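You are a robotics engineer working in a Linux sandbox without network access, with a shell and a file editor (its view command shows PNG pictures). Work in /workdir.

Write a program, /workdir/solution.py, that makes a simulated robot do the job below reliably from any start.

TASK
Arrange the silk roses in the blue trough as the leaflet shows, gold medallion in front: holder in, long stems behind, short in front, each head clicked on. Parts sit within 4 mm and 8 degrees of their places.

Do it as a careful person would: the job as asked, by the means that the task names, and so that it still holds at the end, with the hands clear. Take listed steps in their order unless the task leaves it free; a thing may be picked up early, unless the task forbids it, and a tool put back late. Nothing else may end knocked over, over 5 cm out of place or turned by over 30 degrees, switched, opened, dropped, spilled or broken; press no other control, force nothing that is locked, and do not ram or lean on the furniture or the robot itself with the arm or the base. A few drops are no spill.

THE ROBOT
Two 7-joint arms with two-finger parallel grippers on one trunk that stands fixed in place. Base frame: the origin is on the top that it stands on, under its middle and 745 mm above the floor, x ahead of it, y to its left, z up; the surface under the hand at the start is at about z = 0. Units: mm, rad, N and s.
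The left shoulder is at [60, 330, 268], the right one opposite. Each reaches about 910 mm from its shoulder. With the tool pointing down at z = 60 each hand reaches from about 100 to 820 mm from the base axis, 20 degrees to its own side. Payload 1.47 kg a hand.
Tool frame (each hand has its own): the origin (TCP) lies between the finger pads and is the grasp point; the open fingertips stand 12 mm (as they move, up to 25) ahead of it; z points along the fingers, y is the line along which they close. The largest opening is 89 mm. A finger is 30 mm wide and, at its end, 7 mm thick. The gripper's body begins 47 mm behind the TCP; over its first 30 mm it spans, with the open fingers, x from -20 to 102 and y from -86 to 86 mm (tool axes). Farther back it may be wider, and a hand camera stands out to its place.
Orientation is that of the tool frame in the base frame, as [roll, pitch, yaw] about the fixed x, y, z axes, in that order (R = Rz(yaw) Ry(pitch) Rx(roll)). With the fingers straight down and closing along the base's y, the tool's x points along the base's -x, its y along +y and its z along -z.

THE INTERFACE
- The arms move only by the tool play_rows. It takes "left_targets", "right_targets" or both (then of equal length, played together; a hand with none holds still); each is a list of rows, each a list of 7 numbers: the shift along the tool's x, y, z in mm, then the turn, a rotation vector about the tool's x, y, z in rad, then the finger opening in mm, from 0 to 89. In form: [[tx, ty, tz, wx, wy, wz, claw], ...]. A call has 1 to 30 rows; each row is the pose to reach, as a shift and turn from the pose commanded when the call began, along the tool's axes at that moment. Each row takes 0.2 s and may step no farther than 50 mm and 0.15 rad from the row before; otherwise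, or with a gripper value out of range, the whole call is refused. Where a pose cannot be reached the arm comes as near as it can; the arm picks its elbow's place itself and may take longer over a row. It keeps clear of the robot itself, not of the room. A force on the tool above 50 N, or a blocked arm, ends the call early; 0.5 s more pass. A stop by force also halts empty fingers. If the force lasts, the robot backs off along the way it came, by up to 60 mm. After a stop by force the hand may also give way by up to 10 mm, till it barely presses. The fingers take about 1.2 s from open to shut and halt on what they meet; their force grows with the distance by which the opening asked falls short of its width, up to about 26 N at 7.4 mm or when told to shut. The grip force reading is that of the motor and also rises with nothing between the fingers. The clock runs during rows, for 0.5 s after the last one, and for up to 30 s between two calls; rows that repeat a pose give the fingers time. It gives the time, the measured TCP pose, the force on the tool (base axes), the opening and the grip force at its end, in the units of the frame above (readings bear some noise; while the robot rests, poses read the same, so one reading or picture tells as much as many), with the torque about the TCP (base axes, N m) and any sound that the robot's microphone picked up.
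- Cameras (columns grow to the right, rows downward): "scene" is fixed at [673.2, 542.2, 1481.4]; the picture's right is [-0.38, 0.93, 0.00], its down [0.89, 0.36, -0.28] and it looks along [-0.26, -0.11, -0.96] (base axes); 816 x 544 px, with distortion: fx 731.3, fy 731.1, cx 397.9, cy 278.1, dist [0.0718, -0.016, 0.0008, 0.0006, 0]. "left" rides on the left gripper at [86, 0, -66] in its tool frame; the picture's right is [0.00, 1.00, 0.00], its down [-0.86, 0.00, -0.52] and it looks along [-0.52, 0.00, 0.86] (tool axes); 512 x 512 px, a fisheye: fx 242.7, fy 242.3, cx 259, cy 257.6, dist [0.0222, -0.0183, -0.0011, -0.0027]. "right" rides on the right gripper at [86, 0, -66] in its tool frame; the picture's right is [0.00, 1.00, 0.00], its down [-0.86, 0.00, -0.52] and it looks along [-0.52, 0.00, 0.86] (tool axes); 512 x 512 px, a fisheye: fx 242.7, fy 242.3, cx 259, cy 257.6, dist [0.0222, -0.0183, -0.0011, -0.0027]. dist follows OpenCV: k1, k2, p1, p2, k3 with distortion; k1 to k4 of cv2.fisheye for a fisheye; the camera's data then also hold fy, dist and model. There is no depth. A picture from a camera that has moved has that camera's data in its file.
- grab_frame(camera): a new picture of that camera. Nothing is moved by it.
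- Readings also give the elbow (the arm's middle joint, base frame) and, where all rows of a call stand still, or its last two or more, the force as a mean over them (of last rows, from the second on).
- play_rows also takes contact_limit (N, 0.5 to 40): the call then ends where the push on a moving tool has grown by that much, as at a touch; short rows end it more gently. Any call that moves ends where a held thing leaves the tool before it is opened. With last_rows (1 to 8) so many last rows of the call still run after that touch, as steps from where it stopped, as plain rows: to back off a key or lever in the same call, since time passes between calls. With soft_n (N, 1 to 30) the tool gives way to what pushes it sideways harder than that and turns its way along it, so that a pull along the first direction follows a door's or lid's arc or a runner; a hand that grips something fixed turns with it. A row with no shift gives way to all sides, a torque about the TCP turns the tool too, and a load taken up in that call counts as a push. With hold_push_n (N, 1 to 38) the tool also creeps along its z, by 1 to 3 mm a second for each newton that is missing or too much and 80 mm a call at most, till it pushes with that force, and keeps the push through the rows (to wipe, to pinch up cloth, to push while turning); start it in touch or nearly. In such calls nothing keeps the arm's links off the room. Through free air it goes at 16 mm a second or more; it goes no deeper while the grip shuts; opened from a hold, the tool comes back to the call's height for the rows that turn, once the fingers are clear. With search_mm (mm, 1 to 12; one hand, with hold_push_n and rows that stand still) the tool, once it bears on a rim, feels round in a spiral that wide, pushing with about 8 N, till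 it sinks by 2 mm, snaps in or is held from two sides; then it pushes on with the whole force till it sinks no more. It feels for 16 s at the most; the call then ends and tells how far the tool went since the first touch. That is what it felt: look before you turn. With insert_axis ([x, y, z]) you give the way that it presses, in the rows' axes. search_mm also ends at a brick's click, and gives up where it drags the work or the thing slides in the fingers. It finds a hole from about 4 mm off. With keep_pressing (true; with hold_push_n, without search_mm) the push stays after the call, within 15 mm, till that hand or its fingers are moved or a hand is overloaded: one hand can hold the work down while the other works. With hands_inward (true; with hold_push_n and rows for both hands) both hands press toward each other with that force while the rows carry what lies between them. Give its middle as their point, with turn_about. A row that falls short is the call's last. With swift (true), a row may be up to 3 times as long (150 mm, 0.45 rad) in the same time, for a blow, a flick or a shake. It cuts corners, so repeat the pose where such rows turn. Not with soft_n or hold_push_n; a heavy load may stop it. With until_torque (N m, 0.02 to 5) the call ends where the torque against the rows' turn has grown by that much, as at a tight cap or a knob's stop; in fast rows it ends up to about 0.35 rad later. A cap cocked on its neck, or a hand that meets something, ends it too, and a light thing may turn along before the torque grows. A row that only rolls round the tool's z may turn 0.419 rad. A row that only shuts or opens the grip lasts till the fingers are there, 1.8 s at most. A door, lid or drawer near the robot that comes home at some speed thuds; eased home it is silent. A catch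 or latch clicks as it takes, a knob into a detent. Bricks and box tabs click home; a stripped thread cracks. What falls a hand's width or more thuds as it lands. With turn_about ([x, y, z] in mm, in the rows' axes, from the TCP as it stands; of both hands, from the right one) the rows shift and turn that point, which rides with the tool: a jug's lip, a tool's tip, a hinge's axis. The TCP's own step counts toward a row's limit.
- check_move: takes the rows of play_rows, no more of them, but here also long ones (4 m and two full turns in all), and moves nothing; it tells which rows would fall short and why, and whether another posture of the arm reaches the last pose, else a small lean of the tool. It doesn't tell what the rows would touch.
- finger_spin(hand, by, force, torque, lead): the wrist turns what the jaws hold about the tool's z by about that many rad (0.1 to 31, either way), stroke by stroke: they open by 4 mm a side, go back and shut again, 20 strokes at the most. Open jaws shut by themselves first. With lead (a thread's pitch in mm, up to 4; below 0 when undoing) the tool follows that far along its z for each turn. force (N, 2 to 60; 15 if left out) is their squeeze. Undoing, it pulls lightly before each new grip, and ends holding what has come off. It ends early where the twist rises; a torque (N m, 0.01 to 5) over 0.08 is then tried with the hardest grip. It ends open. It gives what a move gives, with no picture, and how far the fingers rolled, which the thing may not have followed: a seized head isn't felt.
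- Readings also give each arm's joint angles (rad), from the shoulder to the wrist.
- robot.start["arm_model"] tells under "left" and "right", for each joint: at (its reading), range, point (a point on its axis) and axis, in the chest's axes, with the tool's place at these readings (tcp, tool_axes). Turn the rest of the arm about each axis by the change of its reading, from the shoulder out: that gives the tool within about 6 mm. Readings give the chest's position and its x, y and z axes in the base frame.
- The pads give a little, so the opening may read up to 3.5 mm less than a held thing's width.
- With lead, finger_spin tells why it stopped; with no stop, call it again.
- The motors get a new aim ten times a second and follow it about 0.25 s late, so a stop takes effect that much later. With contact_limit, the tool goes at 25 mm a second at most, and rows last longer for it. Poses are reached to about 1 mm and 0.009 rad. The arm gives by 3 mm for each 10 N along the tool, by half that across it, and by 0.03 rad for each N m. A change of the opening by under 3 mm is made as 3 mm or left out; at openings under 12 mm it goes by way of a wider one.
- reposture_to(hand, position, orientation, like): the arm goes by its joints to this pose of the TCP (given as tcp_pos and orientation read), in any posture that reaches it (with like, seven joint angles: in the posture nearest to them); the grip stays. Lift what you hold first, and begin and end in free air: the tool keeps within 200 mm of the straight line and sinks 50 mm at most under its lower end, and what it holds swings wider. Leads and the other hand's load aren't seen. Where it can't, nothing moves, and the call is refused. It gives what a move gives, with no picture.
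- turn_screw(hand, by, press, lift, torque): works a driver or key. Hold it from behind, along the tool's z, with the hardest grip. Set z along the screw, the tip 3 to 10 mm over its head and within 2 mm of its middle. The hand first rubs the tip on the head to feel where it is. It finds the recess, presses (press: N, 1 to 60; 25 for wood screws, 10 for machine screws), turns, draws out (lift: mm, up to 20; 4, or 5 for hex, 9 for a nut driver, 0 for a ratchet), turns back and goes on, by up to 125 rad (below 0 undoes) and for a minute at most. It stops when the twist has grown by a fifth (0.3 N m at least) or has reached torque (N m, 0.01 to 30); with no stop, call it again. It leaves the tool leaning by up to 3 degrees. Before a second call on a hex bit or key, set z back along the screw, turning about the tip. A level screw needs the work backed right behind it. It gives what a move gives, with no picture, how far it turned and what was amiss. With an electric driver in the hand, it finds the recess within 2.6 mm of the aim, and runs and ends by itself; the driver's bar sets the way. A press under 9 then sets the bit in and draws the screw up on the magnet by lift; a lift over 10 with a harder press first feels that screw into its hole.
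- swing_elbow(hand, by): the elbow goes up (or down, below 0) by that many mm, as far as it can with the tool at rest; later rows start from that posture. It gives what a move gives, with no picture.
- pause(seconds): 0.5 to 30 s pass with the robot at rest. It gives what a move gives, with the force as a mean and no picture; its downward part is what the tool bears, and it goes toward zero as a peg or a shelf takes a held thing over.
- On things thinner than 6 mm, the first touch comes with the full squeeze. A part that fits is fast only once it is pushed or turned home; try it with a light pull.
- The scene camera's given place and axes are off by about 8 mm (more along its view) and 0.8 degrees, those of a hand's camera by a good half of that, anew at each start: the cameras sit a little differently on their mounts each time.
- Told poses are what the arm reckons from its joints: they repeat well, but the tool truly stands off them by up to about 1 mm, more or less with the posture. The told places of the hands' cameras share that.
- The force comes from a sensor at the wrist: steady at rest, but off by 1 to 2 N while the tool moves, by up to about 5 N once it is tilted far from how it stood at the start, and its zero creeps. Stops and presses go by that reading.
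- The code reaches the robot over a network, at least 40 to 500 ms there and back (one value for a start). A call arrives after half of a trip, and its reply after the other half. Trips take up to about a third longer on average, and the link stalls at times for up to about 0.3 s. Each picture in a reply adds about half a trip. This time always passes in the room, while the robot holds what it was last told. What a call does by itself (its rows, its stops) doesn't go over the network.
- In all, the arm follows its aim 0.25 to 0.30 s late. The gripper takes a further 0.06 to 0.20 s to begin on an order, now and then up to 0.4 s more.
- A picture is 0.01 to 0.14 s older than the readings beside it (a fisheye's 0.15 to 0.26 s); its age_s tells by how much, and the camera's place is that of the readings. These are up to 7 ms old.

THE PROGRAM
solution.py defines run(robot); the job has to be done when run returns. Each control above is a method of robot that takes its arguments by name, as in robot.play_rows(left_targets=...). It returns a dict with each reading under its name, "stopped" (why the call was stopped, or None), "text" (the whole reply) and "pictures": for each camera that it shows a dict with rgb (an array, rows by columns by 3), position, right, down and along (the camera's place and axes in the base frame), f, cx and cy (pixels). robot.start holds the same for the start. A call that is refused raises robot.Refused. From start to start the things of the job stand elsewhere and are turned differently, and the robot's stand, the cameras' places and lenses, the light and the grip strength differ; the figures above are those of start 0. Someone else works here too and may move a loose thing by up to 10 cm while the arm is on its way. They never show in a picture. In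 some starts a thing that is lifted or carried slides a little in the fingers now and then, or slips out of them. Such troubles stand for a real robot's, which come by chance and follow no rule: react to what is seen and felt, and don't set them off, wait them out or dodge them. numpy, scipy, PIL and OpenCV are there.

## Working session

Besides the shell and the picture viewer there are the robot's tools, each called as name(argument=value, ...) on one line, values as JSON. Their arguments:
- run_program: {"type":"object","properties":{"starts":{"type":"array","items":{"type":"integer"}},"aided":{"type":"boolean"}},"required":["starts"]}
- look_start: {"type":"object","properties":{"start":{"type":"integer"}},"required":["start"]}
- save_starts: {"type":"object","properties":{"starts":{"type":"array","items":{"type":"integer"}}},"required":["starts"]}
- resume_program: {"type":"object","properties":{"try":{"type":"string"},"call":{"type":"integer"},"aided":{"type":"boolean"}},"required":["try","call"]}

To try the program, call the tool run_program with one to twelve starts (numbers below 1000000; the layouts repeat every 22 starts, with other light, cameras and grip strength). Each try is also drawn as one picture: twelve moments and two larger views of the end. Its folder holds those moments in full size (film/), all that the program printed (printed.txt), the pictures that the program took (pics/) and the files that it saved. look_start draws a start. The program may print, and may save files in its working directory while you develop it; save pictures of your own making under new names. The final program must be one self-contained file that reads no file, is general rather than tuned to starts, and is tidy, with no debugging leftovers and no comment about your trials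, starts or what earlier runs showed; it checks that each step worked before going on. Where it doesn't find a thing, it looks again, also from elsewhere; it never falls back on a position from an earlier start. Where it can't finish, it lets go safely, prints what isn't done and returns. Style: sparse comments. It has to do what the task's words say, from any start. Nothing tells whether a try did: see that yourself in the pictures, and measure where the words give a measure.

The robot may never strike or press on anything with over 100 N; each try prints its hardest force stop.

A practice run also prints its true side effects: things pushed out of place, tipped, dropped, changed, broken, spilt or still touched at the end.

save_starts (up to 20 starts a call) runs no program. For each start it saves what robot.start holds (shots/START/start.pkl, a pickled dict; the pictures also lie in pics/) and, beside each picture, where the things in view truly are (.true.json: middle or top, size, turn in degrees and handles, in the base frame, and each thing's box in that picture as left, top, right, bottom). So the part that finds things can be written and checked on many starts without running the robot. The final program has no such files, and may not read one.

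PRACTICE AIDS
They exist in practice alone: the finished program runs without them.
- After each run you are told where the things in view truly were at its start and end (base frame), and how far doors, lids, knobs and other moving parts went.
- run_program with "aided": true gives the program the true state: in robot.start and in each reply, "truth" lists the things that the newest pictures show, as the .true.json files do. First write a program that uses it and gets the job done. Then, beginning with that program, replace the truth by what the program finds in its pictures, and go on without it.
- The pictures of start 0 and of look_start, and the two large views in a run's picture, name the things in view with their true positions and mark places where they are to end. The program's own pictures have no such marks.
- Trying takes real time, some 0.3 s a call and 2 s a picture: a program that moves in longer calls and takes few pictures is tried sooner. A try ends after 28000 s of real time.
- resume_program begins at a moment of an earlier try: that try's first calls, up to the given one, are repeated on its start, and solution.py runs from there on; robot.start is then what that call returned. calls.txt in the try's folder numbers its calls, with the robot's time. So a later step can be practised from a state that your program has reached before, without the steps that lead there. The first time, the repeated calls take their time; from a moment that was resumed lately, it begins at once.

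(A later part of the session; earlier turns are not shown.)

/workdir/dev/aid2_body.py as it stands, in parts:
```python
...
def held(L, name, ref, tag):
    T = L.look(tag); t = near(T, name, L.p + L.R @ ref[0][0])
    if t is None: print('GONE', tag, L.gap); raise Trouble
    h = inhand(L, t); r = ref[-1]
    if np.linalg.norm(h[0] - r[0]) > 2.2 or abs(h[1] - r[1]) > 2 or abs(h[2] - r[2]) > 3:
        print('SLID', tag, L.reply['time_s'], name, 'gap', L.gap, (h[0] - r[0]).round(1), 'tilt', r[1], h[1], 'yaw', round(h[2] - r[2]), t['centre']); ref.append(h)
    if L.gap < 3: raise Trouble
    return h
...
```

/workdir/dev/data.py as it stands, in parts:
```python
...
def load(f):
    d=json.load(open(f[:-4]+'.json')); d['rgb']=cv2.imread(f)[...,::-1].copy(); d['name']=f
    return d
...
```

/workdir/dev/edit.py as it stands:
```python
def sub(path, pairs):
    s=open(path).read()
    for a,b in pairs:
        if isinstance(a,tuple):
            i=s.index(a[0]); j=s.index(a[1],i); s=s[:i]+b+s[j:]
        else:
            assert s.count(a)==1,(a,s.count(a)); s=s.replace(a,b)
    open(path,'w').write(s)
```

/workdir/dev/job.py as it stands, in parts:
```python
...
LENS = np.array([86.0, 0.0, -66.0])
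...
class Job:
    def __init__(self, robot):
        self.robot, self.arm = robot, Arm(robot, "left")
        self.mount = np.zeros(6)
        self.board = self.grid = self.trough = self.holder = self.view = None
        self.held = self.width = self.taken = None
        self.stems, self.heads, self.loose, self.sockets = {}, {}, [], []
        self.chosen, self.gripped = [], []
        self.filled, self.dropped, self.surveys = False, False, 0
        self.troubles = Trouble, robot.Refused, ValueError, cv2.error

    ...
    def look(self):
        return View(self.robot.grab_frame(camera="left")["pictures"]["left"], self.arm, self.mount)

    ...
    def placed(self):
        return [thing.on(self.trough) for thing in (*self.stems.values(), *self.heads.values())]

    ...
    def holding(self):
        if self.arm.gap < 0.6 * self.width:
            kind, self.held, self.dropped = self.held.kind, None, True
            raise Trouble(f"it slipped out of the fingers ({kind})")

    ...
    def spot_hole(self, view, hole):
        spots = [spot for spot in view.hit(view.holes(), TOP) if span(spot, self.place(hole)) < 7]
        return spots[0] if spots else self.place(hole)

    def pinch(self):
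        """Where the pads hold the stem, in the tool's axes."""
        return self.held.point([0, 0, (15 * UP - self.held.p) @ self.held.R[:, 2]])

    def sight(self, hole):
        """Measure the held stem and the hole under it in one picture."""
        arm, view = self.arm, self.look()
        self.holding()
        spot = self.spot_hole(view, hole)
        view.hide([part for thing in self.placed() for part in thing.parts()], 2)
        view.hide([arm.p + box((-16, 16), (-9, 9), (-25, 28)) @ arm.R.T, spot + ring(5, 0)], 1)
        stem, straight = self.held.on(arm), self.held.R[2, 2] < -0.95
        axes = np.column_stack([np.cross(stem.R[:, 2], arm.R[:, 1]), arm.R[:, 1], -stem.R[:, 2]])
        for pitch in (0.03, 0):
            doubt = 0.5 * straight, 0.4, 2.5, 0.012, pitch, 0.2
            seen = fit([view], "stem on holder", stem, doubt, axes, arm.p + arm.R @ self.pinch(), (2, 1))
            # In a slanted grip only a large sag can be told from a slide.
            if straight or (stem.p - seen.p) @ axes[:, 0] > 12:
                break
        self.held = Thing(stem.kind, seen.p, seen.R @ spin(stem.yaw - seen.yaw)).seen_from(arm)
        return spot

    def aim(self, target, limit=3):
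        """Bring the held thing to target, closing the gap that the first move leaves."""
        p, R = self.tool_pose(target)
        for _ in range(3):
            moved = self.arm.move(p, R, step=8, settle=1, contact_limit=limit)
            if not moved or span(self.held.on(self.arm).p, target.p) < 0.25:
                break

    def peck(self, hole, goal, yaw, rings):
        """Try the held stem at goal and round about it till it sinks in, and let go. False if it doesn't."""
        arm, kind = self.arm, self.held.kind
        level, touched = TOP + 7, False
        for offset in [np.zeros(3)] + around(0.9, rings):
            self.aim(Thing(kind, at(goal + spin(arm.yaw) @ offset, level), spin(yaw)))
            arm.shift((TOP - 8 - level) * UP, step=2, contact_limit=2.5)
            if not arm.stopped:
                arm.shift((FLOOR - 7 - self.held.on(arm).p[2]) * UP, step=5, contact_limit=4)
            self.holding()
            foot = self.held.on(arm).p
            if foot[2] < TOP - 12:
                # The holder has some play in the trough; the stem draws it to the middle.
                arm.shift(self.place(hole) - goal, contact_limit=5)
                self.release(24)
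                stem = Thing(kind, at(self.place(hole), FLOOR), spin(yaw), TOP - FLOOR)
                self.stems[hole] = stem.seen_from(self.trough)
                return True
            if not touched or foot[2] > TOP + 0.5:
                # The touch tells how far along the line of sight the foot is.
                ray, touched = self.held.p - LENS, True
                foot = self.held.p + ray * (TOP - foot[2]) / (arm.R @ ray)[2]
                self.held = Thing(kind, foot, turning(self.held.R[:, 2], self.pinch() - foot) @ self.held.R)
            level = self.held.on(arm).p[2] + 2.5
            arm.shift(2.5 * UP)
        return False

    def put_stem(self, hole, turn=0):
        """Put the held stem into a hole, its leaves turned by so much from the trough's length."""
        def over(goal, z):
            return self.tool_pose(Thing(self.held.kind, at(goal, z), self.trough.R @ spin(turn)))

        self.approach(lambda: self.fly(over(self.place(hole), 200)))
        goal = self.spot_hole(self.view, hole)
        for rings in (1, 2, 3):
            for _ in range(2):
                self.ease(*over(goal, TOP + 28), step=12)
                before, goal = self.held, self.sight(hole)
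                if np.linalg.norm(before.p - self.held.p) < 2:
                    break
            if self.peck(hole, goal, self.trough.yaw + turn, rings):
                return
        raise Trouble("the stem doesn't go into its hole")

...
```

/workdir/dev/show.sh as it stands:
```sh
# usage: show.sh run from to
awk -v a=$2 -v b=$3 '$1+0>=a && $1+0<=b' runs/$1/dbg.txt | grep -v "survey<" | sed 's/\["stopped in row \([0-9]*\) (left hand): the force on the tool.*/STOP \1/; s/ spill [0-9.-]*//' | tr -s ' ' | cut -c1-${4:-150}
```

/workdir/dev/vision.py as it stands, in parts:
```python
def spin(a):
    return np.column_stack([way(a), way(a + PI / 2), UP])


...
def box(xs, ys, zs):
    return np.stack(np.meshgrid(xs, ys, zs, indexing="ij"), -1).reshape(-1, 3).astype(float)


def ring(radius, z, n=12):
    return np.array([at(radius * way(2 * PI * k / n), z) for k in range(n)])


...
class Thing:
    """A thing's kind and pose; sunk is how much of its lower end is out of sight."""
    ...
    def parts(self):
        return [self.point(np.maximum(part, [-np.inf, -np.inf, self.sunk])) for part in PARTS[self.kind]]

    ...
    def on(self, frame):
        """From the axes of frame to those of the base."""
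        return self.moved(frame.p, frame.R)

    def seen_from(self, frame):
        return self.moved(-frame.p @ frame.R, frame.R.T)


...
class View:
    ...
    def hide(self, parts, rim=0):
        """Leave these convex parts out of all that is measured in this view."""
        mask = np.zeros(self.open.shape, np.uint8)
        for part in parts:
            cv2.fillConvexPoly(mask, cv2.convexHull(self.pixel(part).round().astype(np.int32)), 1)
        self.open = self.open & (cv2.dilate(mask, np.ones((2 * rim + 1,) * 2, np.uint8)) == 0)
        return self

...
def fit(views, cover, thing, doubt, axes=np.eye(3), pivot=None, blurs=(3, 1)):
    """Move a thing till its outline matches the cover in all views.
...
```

```bash
cd /workdir && cat > dev/z10.py <<'EOF'
import sys,glob,re,json,numpy as np
num=lambda s:np.array([float(x) for x in s.split()])
rows=[]
for f in sorted(sum((glob.glob(f'runs/{a}*/dbg.txt') for a in sys.argv[1:]),[])):
    L=json.load(open(f.replace('dbg.txt','log.json'))); cur=None
    for l in open(f):
        m=re.search(r'look (\d+) sight',l)
        if m: look=L[int(m[1])]; continue
        m=re.search(r'sight hole \[(.*?)\] held \[(.*?)\]',l)
        if m:
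            R=np.array(look['R']); T=[u for u in look['truth'] if 'rose stem' in u['name']]
            u=max(T,key=lambda u:u['foot_top_z'][0]) if T else None
            cur=dict(t=l.split()[0],R=R,dz=(R@num(m[2]))[2],x=[],yaw=look['yaw'],true=u and u['foot_top_z'][0]-look['p'][2],tilted=R[2,2]>-0.95); continue
        if cur is None: continue
        if ' X [' in l: cur['x'].append(num(re.search(r'X \[(.*?)\]',l)[1]))
        elif ' peck ' in l:
            x=np.array(cur['x'])
            if len(x)>1 or 'False' in l:
                d=x[-1]-x[0]; a=cur['yaw']
                rows.append((cur['tilted'],x[0][2]+cur['dz']-80,x[0][2]+(cur['true'] or np.nan)-80,len(x),'True' in l,d[0]*np.cos(a)+d[1]*np.sin(a),f.split('/')[1],cur['t']))
            else: rows.append((cur['tilted'],np.nan,np.nan,1,True,0,'',''))
            cur=None
for tilted in (False,True):
    r=[x for x in rows if x[0]==tilted]; print('tilted',tilted,len(r),'first try',sum(x[3]==1 for x in r))
    for x in sorted([x for x in r if x[3]>1],key=lambda x:x[1]): print('  believed %5.1f true %5.1f n %2d %s move %5.1f %s %s'%x[1:])
EOF
python dev/z10.py 046 047 045 044| head -120
```

```text
tilted False 141 first try 82
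  believed  -7.5 true  -3.1 n  8 False move   1.2 046_start436 269.6
  believed  -6.9 true  -3.1 n  2 True move   1.8 046_start429 219.8
  believed  -6.7 true  -3.0 n  4 True move   2.1 047_start42 1629.5
  believed  -6.6 true  -3.7 n  4 True move   1.3 047_start38 329.5
  believed  -6.4 true  -3.6 n  4 True move  -0.7 044_start33 227.1
  believed  -5.5 true  -2.8 n  2 True move   0.3 046_start438 331.1
  believed  -5.4 true  -4.0 n  4 True move   1.2 046_start434 248.3
  believed  -5.4 true  -3.9 n  7 True move  -0.8 044_start4 333.3
  believed  -5.3 true  -4.0 n  4 True move   1.0 046_start436 210.5
  believed  -5.1 true  -3.9 n  7 True move   0.6 046_start438 212.3
  believed  -5.0 true  -2.0 n  2 True move  -0.5 045_start38 328.9
  believed  -4.8 true  -4.2 n  4 True move   1.3 046_start428 305.5
  believed  -4.6 true  -3.9 n  7 True move  -0.5 044_start42 206.9
  believed  -4.6 true  -2.7 n  2 True move  -0.3 046_start432 222.3
  believed  -3.9 true  -3.8 n  4 True move   1.0 045_start42 207.8
  believed  -3.9 true  -3.2 n  5 True move  -0.4 046_start418 195.2
  believed  -3.6 true  -2.1 n  3 True move  -1.0 047_start7 198.0
  believed  -3.5 true  -1.0 n  2 True move  -2.2 044_start10 244.8
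  believed  -3.5 true  -3.0 n  4 True move  -1.5 044_start10 723.9
  believed  -3.4 true  -2.1 n  4 True move   0.7 045_start6 251.6
  believed  -3.0 true  -3.5 n  2 True move  -1.4 044_start4 273.6
  believed  -2.7 true  -2.9 n  4 True move   1.0 046_start427 284.5
  believed  -1.6 true  -4.3 n  2 True move   0.1 046_start429 364.5
  believed  -0.7 true  -4.5 n  2 True move  -0.4 045_start19 852.8
  believed  -0.6 true  -4.0 n  4 True move   0.5 045_start1 1360.6
  believed  -0.5 true  -4.5 n  2 True move  -0.4 045_start7 511.6
  believed  -0.5 true  -3.5 n  5 True move  -0.8 046_start418 469.4
  believed  -0.3 true  -3.4 n  4 True move   1.2 044_start36 1405.8
  believed  -0.1 true  -4.6 n  5 True move  -0.0 044_start4 534.8
  believed   0.1 true  -3.7 n  5 True move   0.3 045_start6 930.3
  believed   0.3 true  -3.8 n  2 True move  -0.1 046_start428 447.9
  believed   0.5 true  -4.1 n  2 True move  -0.6 045_start1 1152.1
  believed   1.1 true  -4.4 n  8 False move   2.0 044_start33 426.4
  believed   1.1 true  -3.5 n  2 True move  -1.0 047_start6 639.3
  believed   1.2 true  -4.0 n  4 True move   0.4 047_start1 991.2
  believed   1.3 true  -4.1 n  2 True move  -0.6 044_start18 752.6
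  believed   1.8 true  -3.0 n  2 True move   1.9 044_start33 372.1
  believed   1.9 true  -2.3 n  2 True move   1.8 044_start42 644.0
  believed   2.0 true  -4.4 n  2 True move  -0.9 047_start6 588.0
  believed   2.0 true  -2.5 n  2 True move   2.7 044_start36 1467.4
  believed   2.1 true  -3.2 n  2 True move   1.6 044_start7 906.4
  believed   2.2 true  -3.4 n  2 True move  -0.3 045_start38 381.4
  believed   2.2 true  -3.0 n  2 True move  -0.1 046_start418 544.2
  believed   2.4 true  -3.2 n  2 True move   1.6 044_start7 813.1
  believed   2.4 true  -2.7 n  3 True move  -0.7 045_start12 624.9
  believed   2.6 true  -3.0 n  2 True move  -1.3 046_start434 307.0
  believed   2.9 true  -2.9 n  2 True move  -0.0 045_start6 775.2
  believed   3.0 true  -3.1 n  2 True move   2.1 044_start0 810.7
  believed   3.1 true  -2.6 n  3 True move   1.3 044_start0 757.9
  believed   3.2 true  -2.3 n  2 True move  -0.6 045_start1 425.3
  believed   3.3 true  -1.8 n  2 True move  -0.1 047_start1 1153.4
  believed   3.4 true  -2.9 n  2 True move  -1.1 047_start1 423.3
  believed   3.6 true  -3.1 n  2 True move  -1.2 047_start38 393.8
  believed   3.9 true  -2.2 n  2 True move  -0.6 046_start429 313.1
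  believed   4.2 true  -2.8 n  2 True move   0.3 047_start7 617.0
  believed   4.4 true  -2.6 n  2 True move  -0.2 045_start6 827.4
  believed   4.6 true  -3.7 n  2 True move   2.4 044_start4 472.0
  believed   4.6 true  -2.7 n  2 True move  -0.3 047_start7 487.7
  believed   4.9 true  -3.1 n  2 True move   0.2 047_start7 571.4
tilted True 54 first try 11
  believed -12.7 true  -3.8 n  2 True move -16.0 044_start36 1285.6
  believed  -7.5 true  -2.5 n  2 True move  -9.6 044_start18 550.5
  believed  -6.4 true  -3.2 n  2 True move  -8.3 044_start0 426.5
  believed  -6.2 true  -3.6 n  2 True move  -7.9 044_start7 515.1
  believed  -6.0 true  -2.4 n  3 True move  -8.4 044_start42 561.6
  believed  -5.2 true  -3.2 n  3 True move  -6.6 044_start10 1042.3
  believed  -5.0 true  -3.0 n  2 True move   0.1 045_start42 817.3
  believed  -4.7 true  -2.3 n  2 True move  -5.6 044_start10 508.0
  believed  -4.2 true  -3.1 n  8 False move   1.1 045_start1 791.1
  believed  -4.2 true  -2.7 n  3 True move  -0.8 045_start38 673.8
  believed  -3.8 true  -3.7 n  2 True move   1.0 045_start36 1302.4
  believed  -3.8 true  -3.3 n  2 True move  -0.8 045_start1 1606.4
  believed  -3.8 true  -2.5 n  8 False move   1.7 045_start36 777.5
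  believed  -3.8 true  -2.9 n  2 True move  -0.6 045_start7 767.7
  believed  -3.7 true  -2.1 n  2 True move  -0.3 045_start12 425.1
  believed  -3.6 true  -3.7 n  4 True move  -1.5 044_start42 1061.2
  believed  -3.6 true  -2.4 n  8 False move   0.9 045_start42 534.4
  believed  -3.5 true  -4.4 n  4 True move   2.1 047_start38 630.5
  believed  -3.5 true  -2.3 n  3 True move  -5.8 044_start7 751.1
  believed  -3.4 true  -2.4 n  5 True move  -0.5 045_start7 437.8
  believed  -3.4 true  -2.5 n  8 False move   1.5 045_start36 423.9
  believed  -3.0 true  -3.1 n  5 True move  -4.0 044_start0 625.6
  believed  -3.0 true  -2.8 n  8 False move   1.0 045_start6 647.4
  believed  -3.0 true  -3.8 n  8 False move   1.4 047_start42 529.9
  believed  -2.6 true  -2.9 n  2 True move  -2.0 044_start18 683.6
  believed  -1.9 true  -3.7 n 20 False move   0.9 047_start42 582.5
  believed  -1.7 true  -4.1 n  2 True move   0.8 045_start42 584.9
  believed  -1.6 true  -3.0 n 20 False move   0.9 047_start1 695.4
  believed  -1.4 true  -3.9 n 38 False move   1.6 047_start42 701.2
  believed  -0.5 true  -2.6 n  3 True move  -0.5 045_start36 828.6
  believed  -0.4 true  -3.1 n  3 True move  -0.1 047_start7 414.9
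  believed  -0.3 true  -2.0 n  9 True move  -0.7 047_start1 843.0
  believed  -0.2 true  -3.5 n  3 True move  -0.6 045_start6 693.1
  believed  -0.2 true  -2.4 n  3 True move  -1.3 045_start36 472.5
  believed  -0.0 true  -2.7 n  9 True move  -1.8 045_start1 1008.1
  believed   0.1 true  -2.8 n  8 False move  -0.1 047_start36 543.0
  believed   0.2 true  -3.0 n  6 True move  -0.6 047_start36 588.8
  believed   0.2 true  -3.0 n 20 False move   0.8 044_start36 486.6
  believed   0.4 true  -2.4 n 20 False move   1.4 045_start1 858.2
  believed   0.5 true  -2.9 n 18 True move   0.3 044_start36 601.2
  believed   1.8 true  -4.1 n  2 True move   3.3 044_start7 1080.0
  believed   1.9 true  -3.5 n  8 False move   4.7 044_start36 439.9
  believed   4.4 true  -2.9 n  8 False move  -0.0 047_start1 635.4
```

```bash
cd /workdir/dev && python - <<'EOF'
from edit import sub
sub('job.py', [
(("    def sight(self, hole):", "    def aim(self, target"), '''    def sight(self, hole, sag):
        """Measure the held stem and the hole under it in one picture. A firm grip is trusted up to so much sag."""
        arm, view = self.arm, self.look()
        self.holding()
        spot = self.spot_hole(view, hole)
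        view.hide([part for thing in self.placed() for part in thing.parts()], 2)
        view.hide([arm.p + box((-16, 16), (-9, 9), (-25, 28)) @ arm.R.T, spot + ring(5, 0)], 1)
        stem, pivot = self.held.on(arm), arm.p + arm.R @ self.pinch()
        axes = np.column_stack([np.cross(stem.R[:, 2], arm.R[:, 1]), arm.R[:, 1], -stem.R[:, 2]])
        seen = fit([view], "stem on holder", stem, (0.5, 0.4, 2, 0.012, 0.03, 0.2), axes, pivot, (2, 1))
        self.firm = self.firm and (stem.p - seen.p) @ axes[:, 0] < sag
        if self.firm:
            seen = fit([view], "stem on holder", stem, (0, 0.4, 2, 0.012, 0, 0.2), axes, pivot, (2, 1))
        self.held = Thing(stem.kind, seen.p, seen.R @ spin(stem.yaw - seen.yaw)).seen_from(arm)
        return spot

'''),
("""                # The touch tells how far along the line of sight the foot is.
                ray, touched = self.held.p - LENS, True
""", """                # The touch tells how far along the stem, or else along the line of sight, the foot is.
                ray, touched = self.held.R[:, 2] if self.firm else self.held.p - LENS, True
"""),
("""        for rings in (1, 2, 3):
""", """        # Held aslant, the stem shows its pitch badly in a picture, so the grip is trusted at first.
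        self.firm = self.held.R[2, 2] > -0.95
        for rings, sag in ((1, 12), (2, 3), (3, 3)):
"""),
("self.sight(hole)", "self.sight(hole, sag)"),
("self.filled, self.dropped, self.surveys = False, False, 0", "self.filled = self.dropped = self.firm = False\n        self.surveys = 0"),
])
EOF
cd .. && grep -n "def aim" -B3 -A3 dev/job.py | head -20; sh dev/show.sh 047_start36 530 680 170 | grep -v " aim \| X \|survey" | tail -22; grep -n "fit measure\|check_stem" runs/047_start36/dbg.txt | tail -20; python - <<'EOF'
import json
L=json.load(open('/workdir/runs/047_start36/log.json'))
last=None
for l in L:
    s=[(t['centre'],t['yaw']) for t in l['truth'] if 'short' in t['name'] and abs(t['centre'][1]-329)<5 and abs(t['centre'][0]-338)<5]
    if s and s!=last: print(round(l['t']),l['tag'],s); last=s
EOF
```

```text
437-        self.held = Thing(stem.kind, seen.p, seen.R @ spin(stem.yaw - seen.yaw)).seen_from(arm)
438-        return spot
439-
440:    def aim(self, target, limit=3):
441-        """Bring the held thing to target, closing the gap that the first move leaves."""
442-        p, R = self.tool_pose(target)
443-        for _ in range(3):
 543.0 spot_hole [285.4 259.98 80. ]
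 543.0 fit sight long [283.43 261.11 106.96] d [-2.5 -0.19 -0.64] dyaw 6.6 share 0.72 err [ 2.33 -0.05 0.94] yaw 9.5 tilt 1.7/3
 543.0 fit sight long [285.84 260.57 107.91] d [-0.09 -0.73 0.31] dyaw 6.0 share 0.73 err [2.86 0.08 1.91] yaw 9.0 tilt 0.5/3
 543.0 sight hole [285.4 259.98 80. ] held [36.21 0.93 86.89]
 587.0 peck False
 588.8 look 60 sight<g [304.3 255.7 201.2] -0.17 8.1
 588.8 spot_hole [285.18 260.04 80. ]
 588.8 fit sight long [282.47 260.75 108.3 ] d [-2.6 0.92 -0.74] dyaw 13.5 share 0.72 err [1.89 0.06 1.25] yaw 16.1 tilt 2.3/3
 588.8 fit sight long [285.12 260.46 109.19] d [0.05 0.63 0.16] dyaw 9.3 share 0.73 err [2.43 0.02 2.19] yaw 12.0 tilt 0.5/3
 588.8 sight hole [285.18 260.04 80. ] held [36.04 0.31 86.93]
 626.2 peck True
 626.2 put_stem 
 640.8 stand_up 
 642.0 look 61 check_stem<plant [285.8 174.7 225.3] 1.59 24.1
 648.2 look 62 pick_stem<plant [423.3 148.6 230.4] -2.24 24.1
 648.2 study short [420.12 149.87 6.95] yaw -176.0 share 0.86 err [ 1.12 0.87 -2.55] yaw 1.0 tilt 0.0/0
 654.6 look 63 pick_stem<plant [419.4 150.2 141.7] -2.72 24.1
 654.6 study short [420.37 149.63 7.65] yaw -176.4 share 0.87 err [ 1.37 0.63 -1.85] yaw 0.6 tilt 0.0/0
 660.3 take short [ 0.49 -0. 92.05] gap 8.1
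 664.0 lift [-0.3 -1.5 -0.9]
 665.1 DROP 2 short f 0.14 [409.1 174.3 258. ]
 671.2 TROUBLE it slipped out of the fingers (short)
95: 255.4 look 43 check_stem<plant [314.2 247.  224.9] 1.94 23.5
132: 457.8 look 53 check_stem<plant [284.2 306.6 225.4] 1.59 23.5
192: 642.0 look 61 check_stem<plant [285.8 174.7 225.3] 1.59 24.1
233: 739.0 look 76 check_stem<plant [370.6 247.5 225.4] 1.94 23.5
234: 753.6 look 77 check_stem<plant [370.1 247.2 225.1] 1.94 23.5
256: 801.6 look 83 check_stem<plant [369.4 312.8 225.1] 1.94 23.5
339:1134.7 look 127 check_stem<recheck [284.2 241.1 224.1] 1.58 24.1
340:1140.2 look 128 check_stem<recheck [283.  306.9 225.4] 1.58 24.1
341:1146.2 look 129 check_stem<recheck [286.  175.7 225.1] 1.59 24.1
342:1151.4 look 130 check_stem<recheck [341.  242.1 224.5] 1.58 24.1
343:1167.6 look 131 check_stem<recheck [367.  409.5 224.7] -1.9 23.5
344:1173.4 look 132 check_stem<recheck [336.4 479.3 225.5] -1.56 23.5
402:1424.6 look 155 check_stem<plant [342.1 176.1 224.8] 1.59 24.1
403:1442.9 look 156 check_stem<plant [372.  181.4 224.3] 1.94 23.5
718 track<approach [([339.0, 328.0, 247.0], 106.0)]
723 sight<g [([339.0, 328.0, 155.0], 106.0)]
724 sight<g [([338.0, 328.0, 152.0], 106.0)]
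739 check_stem<plant [([339.0, 326.0, 91.0], 106.0)]
754 check_stem<plant [([339.0, 326.0, 91.0], 91.0)]
802 check_stem<plant [([339.0, 327.0, 91.0], 92.0)]
842 survey<take_stock [([339.0, 327.0, 91.0], 67.0)]
1168 check_stem<recheck [([340.0, 327.0, 91.0], 90.0)]
1299 survey<take_stock [([338.0, 329.0, 91.0], 100.0)]
```

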